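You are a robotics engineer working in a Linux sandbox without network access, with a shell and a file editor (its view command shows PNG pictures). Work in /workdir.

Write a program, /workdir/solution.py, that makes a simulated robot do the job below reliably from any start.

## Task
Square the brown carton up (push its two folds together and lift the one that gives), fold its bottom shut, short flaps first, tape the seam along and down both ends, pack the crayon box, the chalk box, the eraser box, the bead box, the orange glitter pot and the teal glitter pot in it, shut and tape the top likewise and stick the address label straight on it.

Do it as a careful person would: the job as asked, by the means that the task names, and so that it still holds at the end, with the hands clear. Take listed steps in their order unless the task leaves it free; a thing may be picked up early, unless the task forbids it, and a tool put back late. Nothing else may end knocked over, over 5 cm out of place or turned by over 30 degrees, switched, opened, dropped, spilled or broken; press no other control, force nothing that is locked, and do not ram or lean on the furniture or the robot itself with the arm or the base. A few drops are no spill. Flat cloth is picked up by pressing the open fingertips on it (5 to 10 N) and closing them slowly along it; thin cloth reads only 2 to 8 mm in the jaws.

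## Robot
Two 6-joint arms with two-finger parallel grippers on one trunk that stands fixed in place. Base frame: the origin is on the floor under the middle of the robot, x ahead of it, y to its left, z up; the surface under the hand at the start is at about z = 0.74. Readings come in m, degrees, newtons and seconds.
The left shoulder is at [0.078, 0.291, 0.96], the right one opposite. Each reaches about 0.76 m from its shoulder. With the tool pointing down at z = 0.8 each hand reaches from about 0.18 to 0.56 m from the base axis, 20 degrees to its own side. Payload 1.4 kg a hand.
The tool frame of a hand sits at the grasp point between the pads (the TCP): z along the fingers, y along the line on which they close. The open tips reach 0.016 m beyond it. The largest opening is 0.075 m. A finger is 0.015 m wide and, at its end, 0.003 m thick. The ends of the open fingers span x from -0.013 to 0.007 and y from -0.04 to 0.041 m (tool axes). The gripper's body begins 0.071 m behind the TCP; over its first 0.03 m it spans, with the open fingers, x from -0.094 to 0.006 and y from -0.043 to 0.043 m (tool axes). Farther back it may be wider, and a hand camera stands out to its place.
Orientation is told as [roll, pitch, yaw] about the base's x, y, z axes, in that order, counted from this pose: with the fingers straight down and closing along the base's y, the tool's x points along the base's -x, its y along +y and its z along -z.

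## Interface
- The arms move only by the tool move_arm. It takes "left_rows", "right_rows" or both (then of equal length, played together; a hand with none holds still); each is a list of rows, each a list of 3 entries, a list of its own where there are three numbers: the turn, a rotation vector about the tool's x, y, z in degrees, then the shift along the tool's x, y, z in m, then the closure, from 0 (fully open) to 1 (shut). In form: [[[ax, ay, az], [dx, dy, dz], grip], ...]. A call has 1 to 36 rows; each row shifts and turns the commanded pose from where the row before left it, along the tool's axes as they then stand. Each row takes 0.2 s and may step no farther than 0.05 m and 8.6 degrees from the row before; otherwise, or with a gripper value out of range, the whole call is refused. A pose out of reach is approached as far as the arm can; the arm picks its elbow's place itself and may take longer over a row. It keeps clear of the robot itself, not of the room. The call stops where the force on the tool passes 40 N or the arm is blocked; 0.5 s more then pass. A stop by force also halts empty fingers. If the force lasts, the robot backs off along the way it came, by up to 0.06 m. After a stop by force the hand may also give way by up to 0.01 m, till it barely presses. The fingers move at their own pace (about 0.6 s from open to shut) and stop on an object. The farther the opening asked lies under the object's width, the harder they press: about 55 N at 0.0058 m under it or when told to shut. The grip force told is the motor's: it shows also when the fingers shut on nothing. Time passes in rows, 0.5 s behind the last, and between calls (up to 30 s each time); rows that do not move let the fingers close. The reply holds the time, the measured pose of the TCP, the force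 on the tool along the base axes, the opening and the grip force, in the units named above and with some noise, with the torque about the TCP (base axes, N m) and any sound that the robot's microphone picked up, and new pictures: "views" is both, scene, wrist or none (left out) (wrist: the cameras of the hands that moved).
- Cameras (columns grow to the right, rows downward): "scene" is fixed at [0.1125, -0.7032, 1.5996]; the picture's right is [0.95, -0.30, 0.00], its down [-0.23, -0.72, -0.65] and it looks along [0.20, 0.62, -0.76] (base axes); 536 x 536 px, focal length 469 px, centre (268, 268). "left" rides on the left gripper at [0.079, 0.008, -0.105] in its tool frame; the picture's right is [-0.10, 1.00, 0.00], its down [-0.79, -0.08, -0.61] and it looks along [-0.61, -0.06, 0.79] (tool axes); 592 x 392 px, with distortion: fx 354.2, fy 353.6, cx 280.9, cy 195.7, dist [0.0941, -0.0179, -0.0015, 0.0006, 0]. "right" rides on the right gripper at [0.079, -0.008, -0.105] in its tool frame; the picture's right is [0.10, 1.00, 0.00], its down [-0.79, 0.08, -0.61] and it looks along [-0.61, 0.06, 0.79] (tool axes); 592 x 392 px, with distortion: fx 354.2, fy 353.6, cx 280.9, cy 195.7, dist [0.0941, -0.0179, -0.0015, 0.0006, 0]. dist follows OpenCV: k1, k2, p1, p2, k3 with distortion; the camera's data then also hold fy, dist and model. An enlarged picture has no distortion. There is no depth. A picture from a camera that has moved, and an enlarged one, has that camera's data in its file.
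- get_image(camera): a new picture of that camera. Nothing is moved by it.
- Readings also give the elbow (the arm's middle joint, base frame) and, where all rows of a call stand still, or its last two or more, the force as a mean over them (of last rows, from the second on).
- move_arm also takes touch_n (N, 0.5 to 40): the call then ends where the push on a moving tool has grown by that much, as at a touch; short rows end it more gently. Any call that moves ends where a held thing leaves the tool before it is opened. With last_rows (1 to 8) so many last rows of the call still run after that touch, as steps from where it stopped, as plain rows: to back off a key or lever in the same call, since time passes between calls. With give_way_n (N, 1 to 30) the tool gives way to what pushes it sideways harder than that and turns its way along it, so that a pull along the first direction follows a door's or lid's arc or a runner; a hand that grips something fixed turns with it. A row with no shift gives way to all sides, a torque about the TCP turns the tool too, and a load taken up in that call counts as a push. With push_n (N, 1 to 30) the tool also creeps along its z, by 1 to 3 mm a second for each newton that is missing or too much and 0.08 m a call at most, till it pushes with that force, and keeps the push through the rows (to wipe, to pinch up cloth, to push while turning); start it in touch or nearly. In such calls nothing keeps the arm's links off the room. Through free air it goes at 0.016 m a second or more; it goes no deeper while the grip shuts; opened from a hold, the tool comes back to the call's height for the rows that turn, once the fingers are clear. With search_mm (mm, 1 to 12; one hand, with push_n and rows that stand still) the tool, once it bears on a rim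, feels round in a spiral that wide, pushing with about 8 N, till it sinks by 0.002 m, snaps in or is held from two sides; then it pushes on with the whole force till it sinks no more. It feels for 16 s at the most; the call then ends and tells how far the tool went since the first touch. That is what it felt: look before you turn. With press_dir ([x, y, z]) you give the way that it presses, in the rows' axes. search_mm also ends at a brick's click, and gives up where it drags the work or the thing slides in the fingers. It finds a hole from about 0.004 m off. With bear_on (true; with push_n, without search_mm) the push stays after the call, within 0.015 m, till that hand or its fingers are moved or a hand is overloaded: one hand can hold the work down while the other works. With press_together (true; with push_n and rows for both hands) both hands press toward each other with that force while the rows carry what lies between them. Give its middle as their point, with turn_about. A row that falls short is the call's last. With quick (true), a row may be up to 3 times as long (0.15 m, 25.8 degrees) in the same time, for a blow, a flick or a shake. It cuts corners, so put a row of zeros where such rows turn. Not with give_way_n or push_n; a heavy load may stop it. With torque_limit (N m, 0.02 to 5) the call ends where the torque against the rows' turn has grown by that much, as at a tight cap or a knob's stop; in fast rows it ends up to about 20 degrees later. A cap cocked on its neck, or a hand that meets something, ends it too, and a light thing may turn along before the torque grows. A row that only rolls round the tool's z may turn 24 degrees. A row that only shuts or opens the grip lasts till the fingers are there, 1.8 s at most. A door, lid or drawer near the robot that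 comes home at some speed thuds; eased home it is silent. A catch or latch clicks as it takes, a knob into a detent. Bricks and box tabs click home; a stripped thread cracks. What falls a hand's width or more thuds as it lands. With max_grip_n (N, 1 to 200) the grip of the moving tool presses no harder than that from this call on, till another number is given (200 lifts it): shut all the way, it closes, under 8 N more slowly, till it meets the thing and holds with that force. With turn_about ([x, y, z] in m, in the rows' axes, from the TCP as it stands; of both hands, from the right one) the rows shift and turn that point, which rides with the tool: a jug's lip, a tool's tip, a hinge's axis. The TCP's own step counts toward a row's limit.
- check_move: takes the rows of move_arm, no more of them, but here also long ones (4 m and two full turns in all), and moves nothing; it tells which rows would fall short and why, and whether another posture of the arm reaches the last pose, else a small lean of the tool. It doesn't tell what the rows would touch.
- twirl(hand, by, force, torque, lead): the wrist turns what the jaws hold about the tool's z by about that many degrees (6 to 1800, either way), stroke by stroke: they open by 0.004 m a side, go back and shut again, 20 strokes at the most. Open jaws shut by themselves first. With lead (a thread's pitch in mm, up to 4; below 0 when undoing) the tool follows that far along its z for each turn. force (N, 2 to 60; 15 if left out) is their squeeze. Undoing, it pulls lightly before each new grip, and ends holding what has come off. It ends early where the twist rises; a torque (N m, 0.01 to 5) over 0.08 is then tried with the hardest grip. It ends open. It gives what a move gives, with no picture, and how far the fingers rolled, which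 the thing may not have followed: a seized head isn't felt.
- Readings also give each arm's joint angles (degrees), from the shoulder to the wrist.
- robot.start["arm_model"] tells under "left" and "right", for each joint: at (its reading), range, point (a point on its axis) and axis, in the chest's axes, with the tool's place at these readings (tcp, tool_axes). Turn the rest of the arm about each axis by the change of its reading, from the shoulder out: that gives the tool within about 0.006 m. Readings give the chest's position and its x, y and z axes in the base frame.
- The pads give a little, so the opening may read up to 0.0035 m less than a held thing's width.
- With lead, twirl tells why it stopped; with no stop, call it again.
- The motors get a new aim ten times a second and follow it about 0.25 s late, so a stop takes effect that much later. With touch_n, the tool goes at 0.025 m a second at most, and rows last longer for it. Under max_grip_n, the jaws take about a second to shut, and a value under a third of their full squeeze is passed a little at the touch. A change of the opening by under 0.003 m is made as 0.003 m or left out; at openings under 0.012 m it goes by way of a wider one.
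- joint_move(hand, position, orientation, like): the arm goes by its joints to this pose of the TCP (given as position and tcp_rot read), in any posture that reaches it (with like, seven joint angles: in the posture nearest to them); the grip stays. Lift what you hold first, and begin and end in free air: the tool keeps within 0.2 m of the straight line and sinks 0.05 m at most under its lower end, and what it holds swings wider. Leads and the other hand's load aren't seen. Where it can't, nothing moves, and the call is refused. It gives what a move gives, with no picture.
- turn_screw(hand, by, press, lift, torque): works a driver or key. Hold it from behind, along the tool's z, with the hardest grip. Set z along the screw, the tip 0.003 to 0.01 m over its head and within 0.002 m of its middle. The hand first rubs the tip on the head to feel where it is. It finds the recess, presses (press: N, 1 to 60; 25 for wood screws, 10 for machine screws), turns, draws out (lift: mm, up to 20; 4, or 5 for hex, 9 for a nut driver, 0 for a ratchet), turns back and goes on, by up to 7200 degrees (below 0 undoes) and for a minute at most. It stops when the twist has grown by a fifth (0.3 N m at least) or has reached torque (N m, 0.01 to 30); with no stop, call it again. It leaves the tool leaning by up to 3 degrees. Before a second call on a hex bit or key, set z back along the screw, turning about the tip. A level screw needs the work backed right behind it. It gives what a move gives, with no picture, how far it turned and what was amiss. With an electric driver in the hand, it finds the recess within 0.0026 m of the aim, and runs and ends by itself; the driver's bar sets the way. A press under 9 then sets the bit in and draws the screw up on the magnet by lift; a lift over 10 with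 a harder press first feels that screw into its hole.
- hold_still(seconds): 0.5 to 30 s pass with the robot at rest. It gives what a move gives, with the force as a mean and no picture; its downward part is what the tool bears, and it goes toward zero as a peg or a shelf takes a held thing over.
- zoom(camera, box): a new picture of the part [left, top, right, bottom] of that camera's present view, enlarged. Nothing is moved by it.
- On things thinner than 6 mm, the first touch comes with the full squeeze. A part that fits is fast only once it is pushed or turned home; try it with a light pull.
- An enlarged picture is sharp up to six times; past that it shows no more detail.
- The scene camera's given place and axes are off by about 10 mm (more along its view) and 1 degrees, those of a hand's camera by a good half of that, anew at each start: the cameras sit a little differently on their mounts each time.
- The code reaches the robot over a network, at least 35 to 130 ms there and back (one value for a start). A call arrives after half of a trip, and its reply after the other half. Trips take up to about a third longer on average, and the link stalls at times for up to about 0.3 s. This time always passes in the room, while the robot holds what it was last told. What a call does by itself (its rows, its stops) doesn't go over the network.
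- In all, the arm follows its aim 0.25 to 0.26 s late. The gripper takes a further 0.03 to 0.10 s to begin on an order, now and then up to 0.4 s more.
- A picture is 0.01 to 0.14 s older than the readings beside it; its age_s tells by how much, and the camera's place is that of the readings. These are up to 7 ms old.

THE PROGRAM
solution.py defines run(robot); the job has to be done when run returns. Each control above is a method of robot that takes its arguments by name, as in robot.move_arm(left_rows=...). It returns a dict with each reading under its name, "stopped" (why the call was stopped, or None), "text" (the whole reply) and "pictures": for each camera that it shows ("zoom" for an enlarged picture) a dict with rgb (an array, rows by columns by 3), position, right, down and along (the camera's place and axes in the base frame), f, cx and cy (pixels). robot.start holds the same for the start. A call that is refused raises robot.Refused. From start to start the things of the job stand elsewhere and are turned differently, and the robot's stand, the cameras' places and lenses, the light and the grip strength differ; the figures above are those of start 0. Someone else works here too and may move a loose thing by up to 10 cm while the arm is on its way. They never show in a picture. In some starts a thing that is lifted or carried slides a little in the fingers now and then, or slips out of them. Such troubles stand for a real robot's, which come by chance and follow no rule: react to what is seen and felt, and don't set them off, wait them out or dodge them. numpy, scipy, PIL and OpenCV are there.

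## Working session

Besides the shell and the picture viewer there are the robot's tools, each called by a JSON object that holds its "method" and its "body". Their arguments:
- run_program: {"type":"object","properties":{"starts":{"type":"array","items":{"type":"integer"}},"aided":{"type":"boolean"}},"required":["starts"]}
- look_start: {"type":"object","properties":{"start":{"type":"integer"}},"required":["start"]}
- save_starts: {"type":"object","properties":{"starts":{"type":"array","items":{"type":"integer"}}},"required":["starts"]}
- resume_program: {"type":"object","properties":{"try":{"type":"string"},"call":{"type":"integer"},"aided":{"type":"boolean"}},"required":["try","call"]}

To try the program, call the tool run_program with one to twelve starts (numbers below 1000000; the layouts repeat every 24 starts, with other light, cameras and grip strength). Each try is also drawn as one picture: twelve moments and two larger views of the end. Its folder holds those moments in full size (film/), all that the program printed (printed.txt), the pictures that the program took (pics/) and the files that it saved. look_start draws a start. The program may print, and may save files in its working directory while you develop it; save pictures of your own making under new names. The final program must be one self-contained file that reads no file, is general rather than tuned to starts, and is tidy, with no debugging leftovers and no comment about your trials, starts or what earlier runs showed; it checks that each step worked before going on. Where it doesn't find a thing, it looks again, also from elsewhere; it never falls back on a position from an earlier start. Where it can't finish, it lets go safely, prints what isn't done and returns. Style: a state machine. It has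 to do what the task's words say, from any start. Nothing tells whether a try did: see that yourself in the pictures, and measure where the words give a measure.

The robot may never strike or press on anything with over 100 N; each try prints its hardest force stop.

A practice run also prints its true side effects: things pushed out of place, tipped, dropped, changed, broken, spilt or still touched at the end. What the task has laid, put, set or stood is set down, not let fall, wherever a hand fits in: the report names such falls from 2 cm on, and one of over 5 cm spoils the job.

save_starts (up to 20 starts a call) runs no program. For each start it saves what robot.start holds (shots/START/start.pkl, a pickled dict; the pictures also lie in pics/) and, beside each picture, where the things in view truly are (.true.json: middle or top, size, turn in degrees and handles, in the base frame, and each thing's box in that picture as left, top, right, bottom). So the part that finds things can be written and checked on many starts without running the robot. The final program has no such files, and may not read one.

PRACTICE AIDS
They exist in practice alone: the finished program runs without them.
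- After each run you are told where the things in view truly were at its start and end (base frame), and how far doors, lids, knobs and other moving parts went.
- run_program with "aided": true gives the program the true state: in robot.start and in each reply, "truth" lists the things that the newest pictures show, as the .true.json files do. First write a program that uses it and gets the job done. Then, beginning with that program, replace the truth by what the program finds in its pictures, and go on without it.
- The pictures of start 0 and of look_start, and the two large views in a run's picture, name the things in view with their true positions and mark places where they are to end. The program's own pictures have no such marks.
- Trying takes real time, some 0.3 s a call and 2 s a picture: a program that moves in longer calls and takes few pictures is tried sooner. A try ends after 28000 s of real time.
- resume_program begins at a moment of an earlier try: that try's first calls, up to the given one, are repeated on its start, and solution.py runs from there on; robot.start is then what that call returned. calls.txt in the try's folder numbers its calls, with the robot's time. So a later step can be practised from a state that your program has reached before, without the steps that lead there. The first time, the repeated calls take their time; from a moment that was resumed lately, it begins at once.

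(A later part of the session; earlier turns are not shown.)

{"method": "resume_program", "body": {"try": "043_start14", "call": 148, "aided": true}}

```text
start 14: the program ran to its end; ended at 282 s after 32 calls; force stops 0; side effects: none; picture: runs/044_start14/film.png
truly, at the start (base frame, m): brown carton middle [0.458, 0.111, 0.742], turned -97.0 degrees; crayon box middle [0.397, 0.357, 0.75], turned -139.0 degrees; brown carton inside top [0.419, 0.116, 0.818], turned -97.0 degrees; chalk box middle [0.515, 0.395, 0.752], turned -133.0 degrees; eraser box middle [0.652, 0.281, 0.754], turned -88.0 degrees; bead box middle [0.668, 0.488, 0.755], turned 157.0 degrees; orange glitter pot middle [0.612, 0.379, 0.761], turned -89.0 degrees; teal glitter pot middle [0.458, 0.507, 0.761], turned 27.0 degrees; address label middle [0.58, -0.406, 0.815], turned -89.0 degrees; brown carton back bottom flap middle [0.357, -0.027, 0.751], turned to 0.0 degrees (shut 90.0, open 0.0); brown carton back wall middle [0.44, -0.037, 0.751], turned to 178.0 degrees (shut 90.0, open 0.0); brown carton front bottom flap middle [0.375, 0.122, 0.742], turned to 0.0 degrees (shut 90.0, open 0.0); brown carton left bottom flap middle [0.383, 0.151, 0.748], turned to 0.0 degrees (shut 90.0, open 0.0); brown carton left wall middle [0.462, 0.141, 0.748], turned to 2.0 degrees (shut 90.0, open 0.0); brown carton back top flap middle [0.523, -0.048, 0.751], turned to 0.0 degrees (shut 90.0, open 0.0); brown carton front top flap middle [0.542, 0.101, 0.742], turned to 0.0 degrees (shut 90.0, open 0.0)
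truly, at the end (base frame, m): brown carton middle [0.374, -0.116, 0.861], turned -25.0 degrees; crayon box middle [0.397, 0.357, 0.75], turned -139.0 degrees; brown carton inside top [0.407, -0.047, 0.901], turned -25.0 degrees; chalk box middle [0.515, 0.395, 0.752], turned -133.0 degrees; eraser box middle [0.652, 0.281, 0.754], turned -88.0 degrees; bead box middle [0.668, 0.488, 0.755], turned 157.0 degrees; orange glitter pot middle [0.612, 0.379, 0.761], turned -89.0 degrees; teal glitter pot middle [0.458, 0.507, 0.761], turned 27.0 degrees; address label middle [0.58, -0.406, 0.815], turned -89.0 degrees; label feeder middle [0.606, -0.406, 0.777], turned -89.0 degrees
truly, parts that move: brown carton back bottom flap turns from 90 (shut) to 0 (open) degrees: 0 at the start, -10.2 to 0 on the way, -10.2 at the end; brown carton back wall turns from 90 (shut) to 0 (open) degrees: 178 at the start, 92.3 to 178 on the way, 92.6 at the end; brown carton front bottom flap turns from 90 (shut) to 0 (open) degrees: 0 at the start, -1.5 to 0 on the way, -1.4 at the end; brown carton left bottom flap turns from 90 (shut) to 0 (open) degrees: 0 at the start, 0 to 116.9 on the way, 63.1 at the end; brown carton left wall turns from 90 (shut) to 0 (open) degrees: 2 at the start, 2 to 87.7 on the way, 87.5 at the end; brown carton back top flap turns from 90 (shut) to 0 (open) degrees: 0 at the start, 0 to 2.4 on the way, 2.4 at the end; brown carton front top flap turns from 90 (shut) to 0 (open) degrees: 0 at the start, -0.2 to 0.7 on the way, -0.1 at the end; brown carton right bottom flap turns from 90 (shut) to 0 (open) degrees: 122.6 at the start, 66.5 to 162.9 on the way, 103 at the end
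```

```bash
cd /workdir && dev/l.sh 5 0.55
```

```text
/workdir/runs/044_start14
left (-90, 0, np.float64(0.030000000000000013), 0) 11.306953086349463
#154 t248 down l (314,57,905) e(2,1,32) r(0,-2,0) f(3,-2,-14) w55
   #155 down  Kb:-10 Fb:-2 Lb:91 Rb:67 Kt:2 Lt:-1 Kw:92 Lw:88 in (375,-5,901) -24.0 F (341,-72,863) tilt 89
    tube (375,-3,864) yaw -24 axis (4,0,-100) th 88 n9 res 0.7
#156 t249 0.035 l (312,59,906) e(10,-2,33) r(-1,-3,1) f(1,-3,-10) w35
0.4
   #157 0.035  Kb:-10 Fb:-2 Lb:87 Rb:66 Lt:-1 Kw:92 Lw:88 in (379,-3,901) -24.0 F (348,-73,861) tilt 90
    tube (382,-5,861) yaw -24 axis (0,0,-100) th 88 n8 res 0.8
#158 t251 0.022 l (310,60,906) e(13,-4,33) r(-1,-5,1) f(1,-2,-10) w22
0.3
   #159 0.022  Kb:-10 Fb:-2 Lb:86 Rb:66 Lt:-1 Kw:92 Lw:88 in (383,-5,901) -24.0 F (352,-75,861) tilt 90
    tube (386,-6,861) yaw -24 axis (0,0,-100) th 88 n8 res 0.7
#160 t252 0.012 l (308,60,906) e(16,-5,32) r(-2,-5,1) f(0,-2,-9) w12
0.4
   #161 0.012  Kb:-10 Fb:-2 Lb:86 Rb:66 Lt:-1 Kw:92 Lw:88 in (386,-6,901) -24.0 F (355,-76,861) tilt 90
    tube (389,-7,861) yaw -24 axis (0,0,-100) th 88 n8 res 0.8
   #163 off  Kb:-10 Fb:-2 Lb:63 Rb:66 Lt:-1 Kw:92 Lw:88 Rw:88 in (386,-6,901) -24.0 F (354,-76,861) tilt 90
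    tube (389,-7,861) yaw -24 axis (0,0,-100) th 88 n9 res 0.7
right (90, 16, np.float64(0.030000000000000013), 0) 7.879682999547738
#170 t270 down r (450,-70,878) e(-5,0,5) r(0,1,0) f(1,1,-6) w55
   #171 down  Kb:-10 Fb:-2 Rb:123 Ft:-0 Rt:1 Kw:93 Rw:87 in (386,-5,901) -24.0 F (354,-76,861) tilt 90
    tube (389,-7,861) yaw -24 axis (0,0,-100) th 87 n8 res 0.7
#172 t272 0.035 r (458,-71,878) e(-6,2,4) r(1,0,0) f(0,-1,-1) w33
1.8
   #173 0.035  Kb:-10 Fb:-1 Rb:134 Ft:-0 Rt:1 Kw:93 Rw:87 in (386,-7,901) -22.0 F (358,-79,861) tilt 90
    tube (390,-9,861) yaw -22 axis (0,0,-100) th 87 n8 res 1.3
  #174 t274 move_arm !! stopped in row 3 (right hand): the held thing left the tool; the commanded pose is now the measured one stopped in row 3 (right hand): the held thing left the tool; the commanded pose is now the measured one
#174 t274 0.022 r (465,-74,878) e(0,0,0) r(0,0,0) f(0,0,0) w21
3.3
   #175 0.022  Kb:-10 Fb:-1 Rb:148 Ft:-0 Rt:1 Kw:93 Rw:87 in (388,-8,901) -21.0 F (359,-80,861) tilt 90
    tube (391,-10,861) yaw -21 axis (0,0,-100) th 87 n8 res 0.9
  #176 t275 move_arm !! stopped in row 3 (right hand): the held thing left the tool; the commanded pose is now the measured one stopped in row 3 (right hand): the held thing left the tool; the commanded pose is now the measured one
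#176 t275 0.012 r (472,-76,878) e(0,0,0) r(0,0,0) f(0,0,0) w12
3.8
   #177 0.012  Kb:-10 Fb:-1 Rb:163 Ft:-0 Rt:1 Kw:93 Rw:87 in (389,-10,901) -21.0 F (362,-81,861) tilt 90
    tube (393,-11,861) yaw -21 axis (0,0,-100) th 87 n8 res 0.9
   #179 off  Kb:-10 Fb:-1 Lb:63 Rb:103 Rt:1 Kw:93 Rw:87 in (395,-13,901) -19.0 F (369,-85,861) tilt 90
    tube (398,-14,861) yaw -19 axis (0,0,-100) th 87 n8 res 0.8
== creased #180 t282 wall 36
end #180 t282 wall 36
```

View /workdir/tmp/m.png

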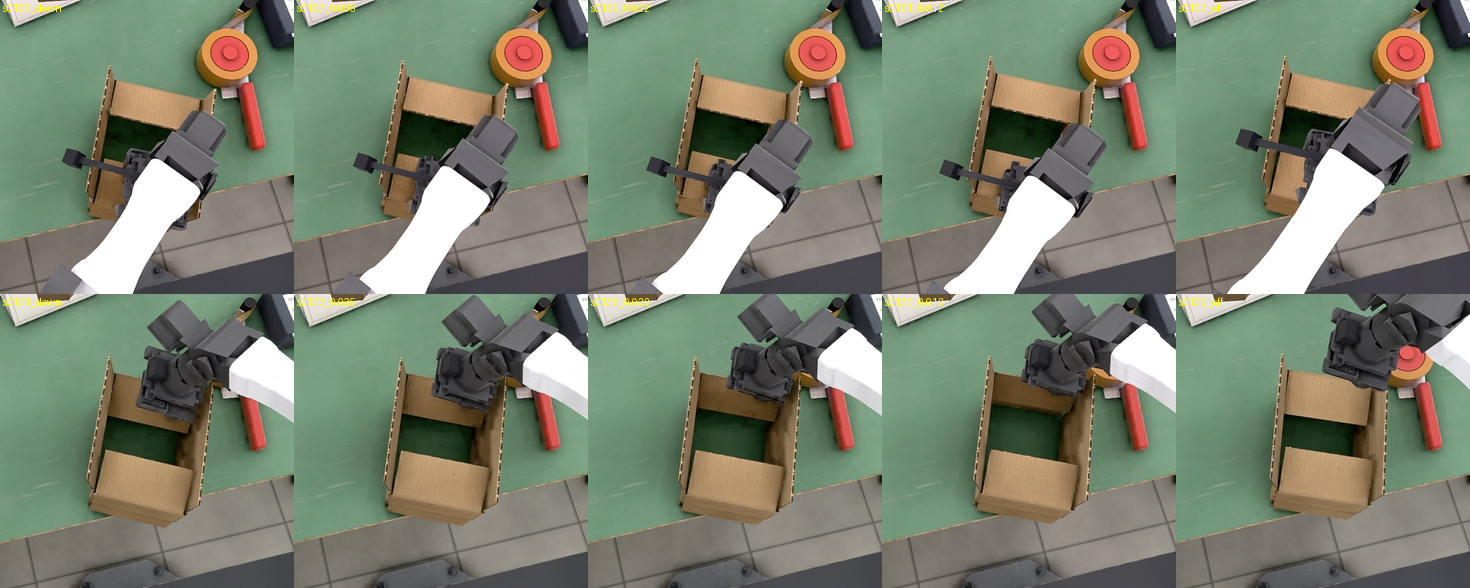

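```bash
cd /workdir && wc -l src/*.py dev/*.py
```

```text
   135 src/a_head.py
   199 src/b_arm.py
   133 src/c_cam.py
   269 src/d_body.py
   171 src/e_flat.py
    84 src/f_carton.py
    47 src/h_job.py
    57 dev/cam.py
    20 dev/clamplib.py
    18 dev/col.py
   123 dev/devlib.py
    43 dev/e1.py
    13 dev/e10.py
    15 dev/e11.py
    11 dev/e12.py
    23 dev/e13.py
    39 dev/e14.py
    30 dev/e15.py
    25 dev/e16.py
    25 dev/e17.py
    31 dev/e18.py
    21 dev/e19.py
    22 dev/e2.py
    16 dev/e20.py
     8 dev/e21.py
    20 dev/e22.py
    15 dev/e23.py
    43 dev/e24.py
    46 dev/e25.py
    52 dev/e26.py
    17 dev/e26b.py
    33 dev/e27.py
    23 dev/e27b.py
    93 dev/e28.py
    23 dev/e28b.py
    48 dev/e29.py
    13 dev/e29b.py
    23 dev/e3.py
    50 dev/e30.py
    17 dev/e30b.py
    18 dev/e31.py
    19 dev/e32.py
     9 dev/e32b.py
    16 dev/e33.py
    30 dev/e4.py
    13 dev/e5.py
    16 dev/e6.py
    17 dev/e7.py
    23 dev/e8.py
    13 dev/e9.py
    62 dev/fitcal.py
    14 dev/fitk.py
    50 dev/fitkin.py
     9 dev/fk2.py
    33 dev/fl.py
    14 dev/gunlib.py
    17 dev/gunortho.py
    91 dev/kin.py
    13 dev/layouts.py
    13 dev/mont.py
    15 dev/off.py
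    13 dev/ortho.py
    16 dev/reach1.py
    16 dev/reach2.py
    27 dev/reach3.py
    20 dev/reach4.py
     9 dev/reach5.py
    11 dev/reach6.py
    35 dev/sq2.py
    20 dev/sqlib.py
    10 dev/sqz.py
    33 dev/tcal.py
     8 dev/tcal2.py
    15 dev/trk.py
  2832 total
```

```bash
cd /workdir && cat src/a_head.py src/b_arm.py
```

```text
"""Erect, tape, pack, close and label a carton with two soft arms.

The job is a state machine (class Job). The arms first calibrate themselves on the flat carton.
Lengths are in metres, angles in degrees, places in the robot's base frame.
"""
from collections import namedtuple

import cv2
import numpy as np
from scipy import ndimage
from scipy.optimize import least_squares
from scipy.spatial.transform import Rotation

X, Y, Z = np.eye(3)
HANDS = ("left", "right")
SIDE = {"left": 1.0, "right": -1.0}
TABLE = 0.74


class Trouble(Exception):
    """A step did not work and could not be put right."""


# ---------------------------------------------------------------- geometry

def vec(*numbers):
    return np.array(numbers, float)


def norm(v):
    return float(np.linalg.norm(v))


def unit(v):
    return np.asarray(v, float) / (np.linalg.norm(v, axis=-1, keepdims=True) + 1e-12)


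def dot(a, b):
    return (a * b).sum(-1)


def sin(degrees):
    return np.sin(np.radians(degrees))


def cos(degrees):
    return np.cos(np.radians(degrees))


def angle_of(x, y):
    return np.degrees(np.arctan2(y, x))


def heading(v):
    return float(angle_of(v[0], v[1]))


def wrap(angle, period=360.0):
    return (angle + period / 2) % period - period / 2


def rot(axis, degrees):
    x, y, z = unit(axis)
    cross = np.array([[0, -z, y], [z, 0, -x], [-y, x, 0]])
    return np.eye(3) + sin(degrees) * cross + (1 - cos(degrees)) * cross @ cross


def rotvec(R):
    return np.degrees(Rotation.from_matrix(R).as_rotvec())


def from_rotvec(v):
    return rot(v, norm(v))


def axes(z, x=None, y=None):
    """Right-handed axes from the z axis and a hint for one of the others."""
    z = unit(z)
    y = unit(np.cross(z, x)) if x is not None else unit(np.asarray(y, float) - np.dot(y, z) * z)
    return np.column_stack([np.cross(y, z), y, z])


class Pose(namedtuple("Pose", "p R")):
    """A place and a turn. `a @ b` chains poses, `a @ points` maps points out of the frame."""

    def __matmul__(self, other):
        if isinstance(other, Pose):
            return Pose(self.p + self.R @ other.p, self.R @ other.R)
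        return self.p + np.asarray(other, float) @ self.R.T

    def inverse(self):
        return Pose(-self.R.T @ self.p, self.R.T)

    def local(self, points):
        return (np.asarray(points, float) - self.p) @ self.R

    def shifted(self, by):
        return Pose(self.p + by, self.R)

    def turned(self, R, about):
        return Pose(about + R @ (self.p - about), R @ self.R)

    def toward(self, other, part):
        turn = from_rotvec(part * rotvec(self.R.T @ other.R))
        return Pose(self.p + part * (other.p - self.p), self.R @ turn)

    @property
    def yaw(self):
        return heading(self.R[:, 0])


def stack(poses):
    return Pose(np.array([pose.p for pose in poses]), np.array([pose.R for pose in poses]))


def level(x, y, z, yaw):
    return Pose(vec(x, y, z), rot(Z, yaw))


Block = namedtuple("Block", "pose half")


def block(frame, low, high):
    """The box between two corners of a frame."""
    low, high = np.asarray(low, float), np.asarray(high, float)
    return Block(Pose(frame @ ((low + high) / 2), frame.R), np.abs(high - low) / 2)


def distance_to(box, points):
    beyond = np.abs(box.pose.local(points)) - box.half
    return np.linalg.norm(np.maximum(beyond, 0), axis=-1) + np.minimum(beyond.max(-1), 0)


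BASE = level(0, 0, 0, 0)


# ---------------------------------------------------------------- the arms

DOWN = np.diag([-1.0, 1.0, -1.0])
TIP = vec(-0.003, 0, 0.016)
WIDEST = 0.075
LIMITS = vec((-148, 173), (-88, 118), (2, 175), (-88, 88), (2, 178), (-118, 118))
FRICTION = vec(0.25, 1.05, 0.9, 1.05, 0.95, 0.9)
WIND_UP = 0.075
STIFFNESS = np.radians(vec(80, 80, 80, 10, 10, 10))

# An arm's errors: joint zeros, shift and tilt of its foot, sag of four joints under their load,
# shift and tilt of its camera. The usual values, and how far they may lie from them.
USUAL_ERRORS = vec(0, 0, .3, 1.2, .8, 0, .006, 0, 0, 0, -.8, 0, .06, .04, .45, .9, 0, 0, 0, 0, 0, 0)
ERROR_SPREAD = vec(.3, .8, .6, 1.5, 1.5, 6, .006, .005, .005, .5, .6, .3, .06, .08, .2, .4,
                   .005, .005, .005, .45, .45, .45)

# Balls that cover the hand, in the tool's axes: x, y, z, radius.
FINGER_BALLS = vec((-.003, .002, .008, .008), (-.008, .006, -.012, .014), (-.02, .012, -.04, .023),
                   (-.02, .014, -.065, .025), (-.07, .012, -.065, .022))
TIP_BALLS = [9, 14]
PALM_BALLS = vec(*[(x, y, -.088, .026) for x in (-.016, -.072) for y in (-.026, .026)],
                 (-.044, 0, -.125, .036), (.025, 0, -.115, .012), (.052, 0, -.11, .012),
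                 (.079, 0, -.112, .021))


def chain(hand, q):
    """Tool places, tool axes, points along the links and joint loads for rows of joint angles."""
    s = SIDE[hand]
    q = np.atleast_2d(q)[:, :, None]
    out = cos(q[:, 0]) * X - s * sin(q[:, 0]) * Y
    across = np.cross(Z, out)

    def pitched(angle):
        return cos(angle) * out - sin(angle) * Z, sin(angle) * out + cos(angle) * Z

    shoulder = vec(.06, .3 * s, .96) + .02 * out
    elbow = shoulder + .264 * pitched(q[:, 1])[1]
    ahead, above = pitched(q[:, 1] + q[:, 2] - 90)
    wrist = elbow + .245 * ahead + .06 * above
    link, up = pitched(q[:, 1] + q[:, 2] + q[:, 3] - 90)
    knuckle = wrist + .074 * link
    swing, roll = s * (q[:, 4] - 90), -s * q[:, 5]
    z = cos(swing) * link + sin(swing) * across
    side = cos(swing) * across - sin(swing) * link
    x = sin(roll) * side - cos(roll) * up
    p = knuckle + .1663 * z + .044 * x
    masses = [(1, 1.47, (shoulder + elbow) / 2), (2, .98, (elbow + wrist) / 2),
              (3, .47, .3 * wrist + .7 * knuckle), (4, 1.0, knuckle + .052 * z)]
    joints = [(1, shoulder, across), (2, elbow, across), (3, wrist, across), (4, knuckle, s * up)]
    loads = [sum((np.cross(middle - at, -9.81 * mass * Z) * axis).sum(1)
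                 for link_number, mass, middle in masses if link_number >= number)
             for number, at, axis in joints]
    links = [shoulder, elbow, elbow + .06 * above, wrist, knuckle, knuckle + .055 * up]
    return p, np.stack([x, np.cross(z, x), z], -1), np.stack(links, 1), np.stack(loads, 1)


def joint_angles(hand, pose):
    """The joint angles (elbow up) of one or many tool poses; beyond reach the elbow leaves its range."""
    s = SIDE[hand]
    x, z = pose.R[..., 0], pose.R[..., 2]
    knuckle = pose.p - .1663 * z - .044 * x - vec(.06, .3 * s, .96)
    out = unit(knuckle * vec(1, 1, 0))
    across = np.cross(Z, out)
    link = unit(z - dot(z, across)[..., None] * across)
    wrist = knuckle - .074 * link - .02 * out
    upper, fore = .264, np.hypot(.245, .06)
    span = (dot(wrist, wrist) - upper ** 2 - fore ** 2) / (2 * upper * fore)
    bend = np.degrees(np.arccos(np.clip(span, -1, 1)))
    q2 = angle_of(wrist[..., 2], dot(wrist, out)) - angle_of(upper + fore * cos(bend), fore * sin(bend))
    q3 = bend + angle_of(.245, .06) - 100 * np.maximum(span - 1, 0)
    q4 = wrap(angle_of(dot(link, out), -link[..., 2]) - q2 - q3 + 90)
    q5 = 90 + s * angle_of(dot(z, link), dot(z, across))
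    under = np.cross(across, link)
    q6 = -s * angle_of(dot(under, x), dot(np.cross(under, x), z))
    return np.stack([-s * angle_of(out[..., 0], out[..., 1]), q2, q3, q4, q5, q6], -1)


def levers(hand, q, point):
    """Joint torques (rows) for a newton along each base axis (columns) at a point of the tool."""
    p, R, _, _ = chain(hand, q + .01 * np.vstack([np.zeros(6), np.eye(6)]))
    places = p + R @ point
    return (places[1:] - places[0]) / np.radians(.01)


def room_in_joints(q):
    """Degrees left to the nearest joint stop, to a straight elbow or to a locked wrist."""
    q = np.asarray(q)
    stops = np.minimum(q - LIMITS[:, 0], LIMITS[:, 1] - q).min(-1)
    return np.minimum(stops, np.minimum(q[..., 2] - 24, 78 - np.abs(q[..., 4] - 90)))


def foot_error(hand, errors):
    foot, tilt = vec(.06, .3 * SIDE[hand], .919), from_rotvec(errors[9:12])
    return Pose(foot - tilt @ foot + errors[6:9], tilt)


def joint_errors(hand, q, errors):
    return errors[:6] + np.pad(errors[12:16] * chain(hand, q)[3], ((0, 0), (1, 1)))


def true_chain(hand, q, errors):
    """Where the tool and the links really are at these motor angles."""
    p, R, links, _ = chain(hand, q + joint_errors(hand, q, errors))
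    foot = foot_error(hand, errors)
    return foot @ p, foot.R @ R, foot @ links


def read_pose(reply, hand):
    turn = Rotation.from_euler("xyz", reply[hand + "_tcp_rot"], degrees=True).as_matrix()
    return Pose(np.array(reply[hand + "_position"], float), turn @ DOWN)


def pointing(toward, tilt, roll=0.0):
    """Tool axes: straight down, then tilted so that the fingers point toward a heading, then rolled."""
    return rot(Z, toward) @ rot(Y, -tilt) @ DOWN @ rot(Z, roll)


def tip_at(point, R):
    """The tool pose that puts the middle between the fingertips at a point."""
    return Pose(np.asarray(point, float) - R @ TIP, R)


class Arm:
    """One arm: its calibration, its last readings and what it was last told."""

    def __init__(self, hand, reply):
        self.hand = hand
        self.errors = USUAL_ERRORS.copy()
        self.sent = read_pose(reply, hand)
        self.q = self.aim = joint_angles(hand, self.sent)
        self.lead = self.bias = np.zeros(6)
        self.force, self.presses_at = np.zeros(3), TIP
        self.weight, self.weight_at = 0.0, TIP
        self.width = reply[hand + "_gripper_width"]
        self.grip = float(np.clip(1 - self.width / WIDEST, 0, 1))
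        self.load = np.zeros((0, 4))
        picture = reply["pictures"][hand]
        self.mount = self.sent.inverse() @ Camera(picture).pose

    def read(self, reply):
        self.q = joint_angles(self.hand, read_pose(reply, self.hand))
        self.width = reply[self.hand + "_gripper_width"]

    def pose_at(self, q):
        p, R, _ = true_chain(self.hand, q, self.errors)
        return Pose(p[0], R[0])

    @property
    def strain(self):
        """How far each motor is behind its command."""
        return self.aim + self.lead + self.bias - self.q

    def bias_for(self, q, force):
        """How far beyond these angles the soft motors must be sent to bear the load and press."""
        if not self.weight and not force.any():
            return np.zeros(6)
        return (levers(self.hand, q, self.presses_at) @ force
                + levers(self.hand, q, self.weight_at)[:, 2] * self.weight) / STIFFNESS

    @property
    def felt(self):
        """The force with which the hand presses, reckoned from the motors' strain."""
        per_newton = levers(self.hand, self.q, self.presses_at) / STIFFNESS[:, None]
        strain = self.strain - self.bias_for(self.q, np.zeros(3))
        return np.linalg.lstsq(per_newton / FRICTION[:, None], strain / FRICTION, rcond=None)[0]

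    @property
    def pose(self):
        return self.pose_at(self.q - WIND_UP * self.strain)

    @property
    def aimed(self):
        return self.pose_at(self.aim)

    @property
    def tip(self):
        return self.pose @ TIP

    def angles(self, pose):
        """The motor angles that really bring the tool to a pose, or to each of a stack of poses."""
        foot = foot_error(self.hand, self.errors).inverse()
        q = joint_angles(self.hand, Pose(foot @ pose.p, foot.R @ pose.R))
        return q - joint_errors(self.hand, q.reshape(-1, 6), self.errors).reshape(q.shape)

    def room(self, *poses):
        return float(room_in_joints(self.angles(stack(poses))).min())

    def balls(self, q, width=None):
        """Middles (rows by balls by 3) and radii of balls that cover the arm and its load."""
        p, R, links = true_chain(self.hand, q, self.errors)
        finger = FINGER_BALLS + vec(0, (self.width if width is None else width) / 2, 0, 0)
        tool = np.vstack([finger, finger * vec(1, -1, 1, 1), PALM_BALLS, self.load])
        spots = [(0, 1, .5, .05), (0, 1, .8, .05), (1, 2, .3, .06), (2, 3, .25, .04), (2, 3, .5, .04),
                 (2, 3, .75, .04), (2, 3, 1, .045), (3, 4, 1, .038), (4, 5, 1, .04)]
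        along = np.stack([links[:, a] + part * (links[:, b] - links[:, a]) for a, b, part, _ in spots], 1)
        middles = np.concatenate([along, p[:, None] + np.einsum("nij,kj->nki", R, tool[:, :3])], 1)
        return middles, np.r_[[spot[3] for spot in spots], tool[:, 3]]
```

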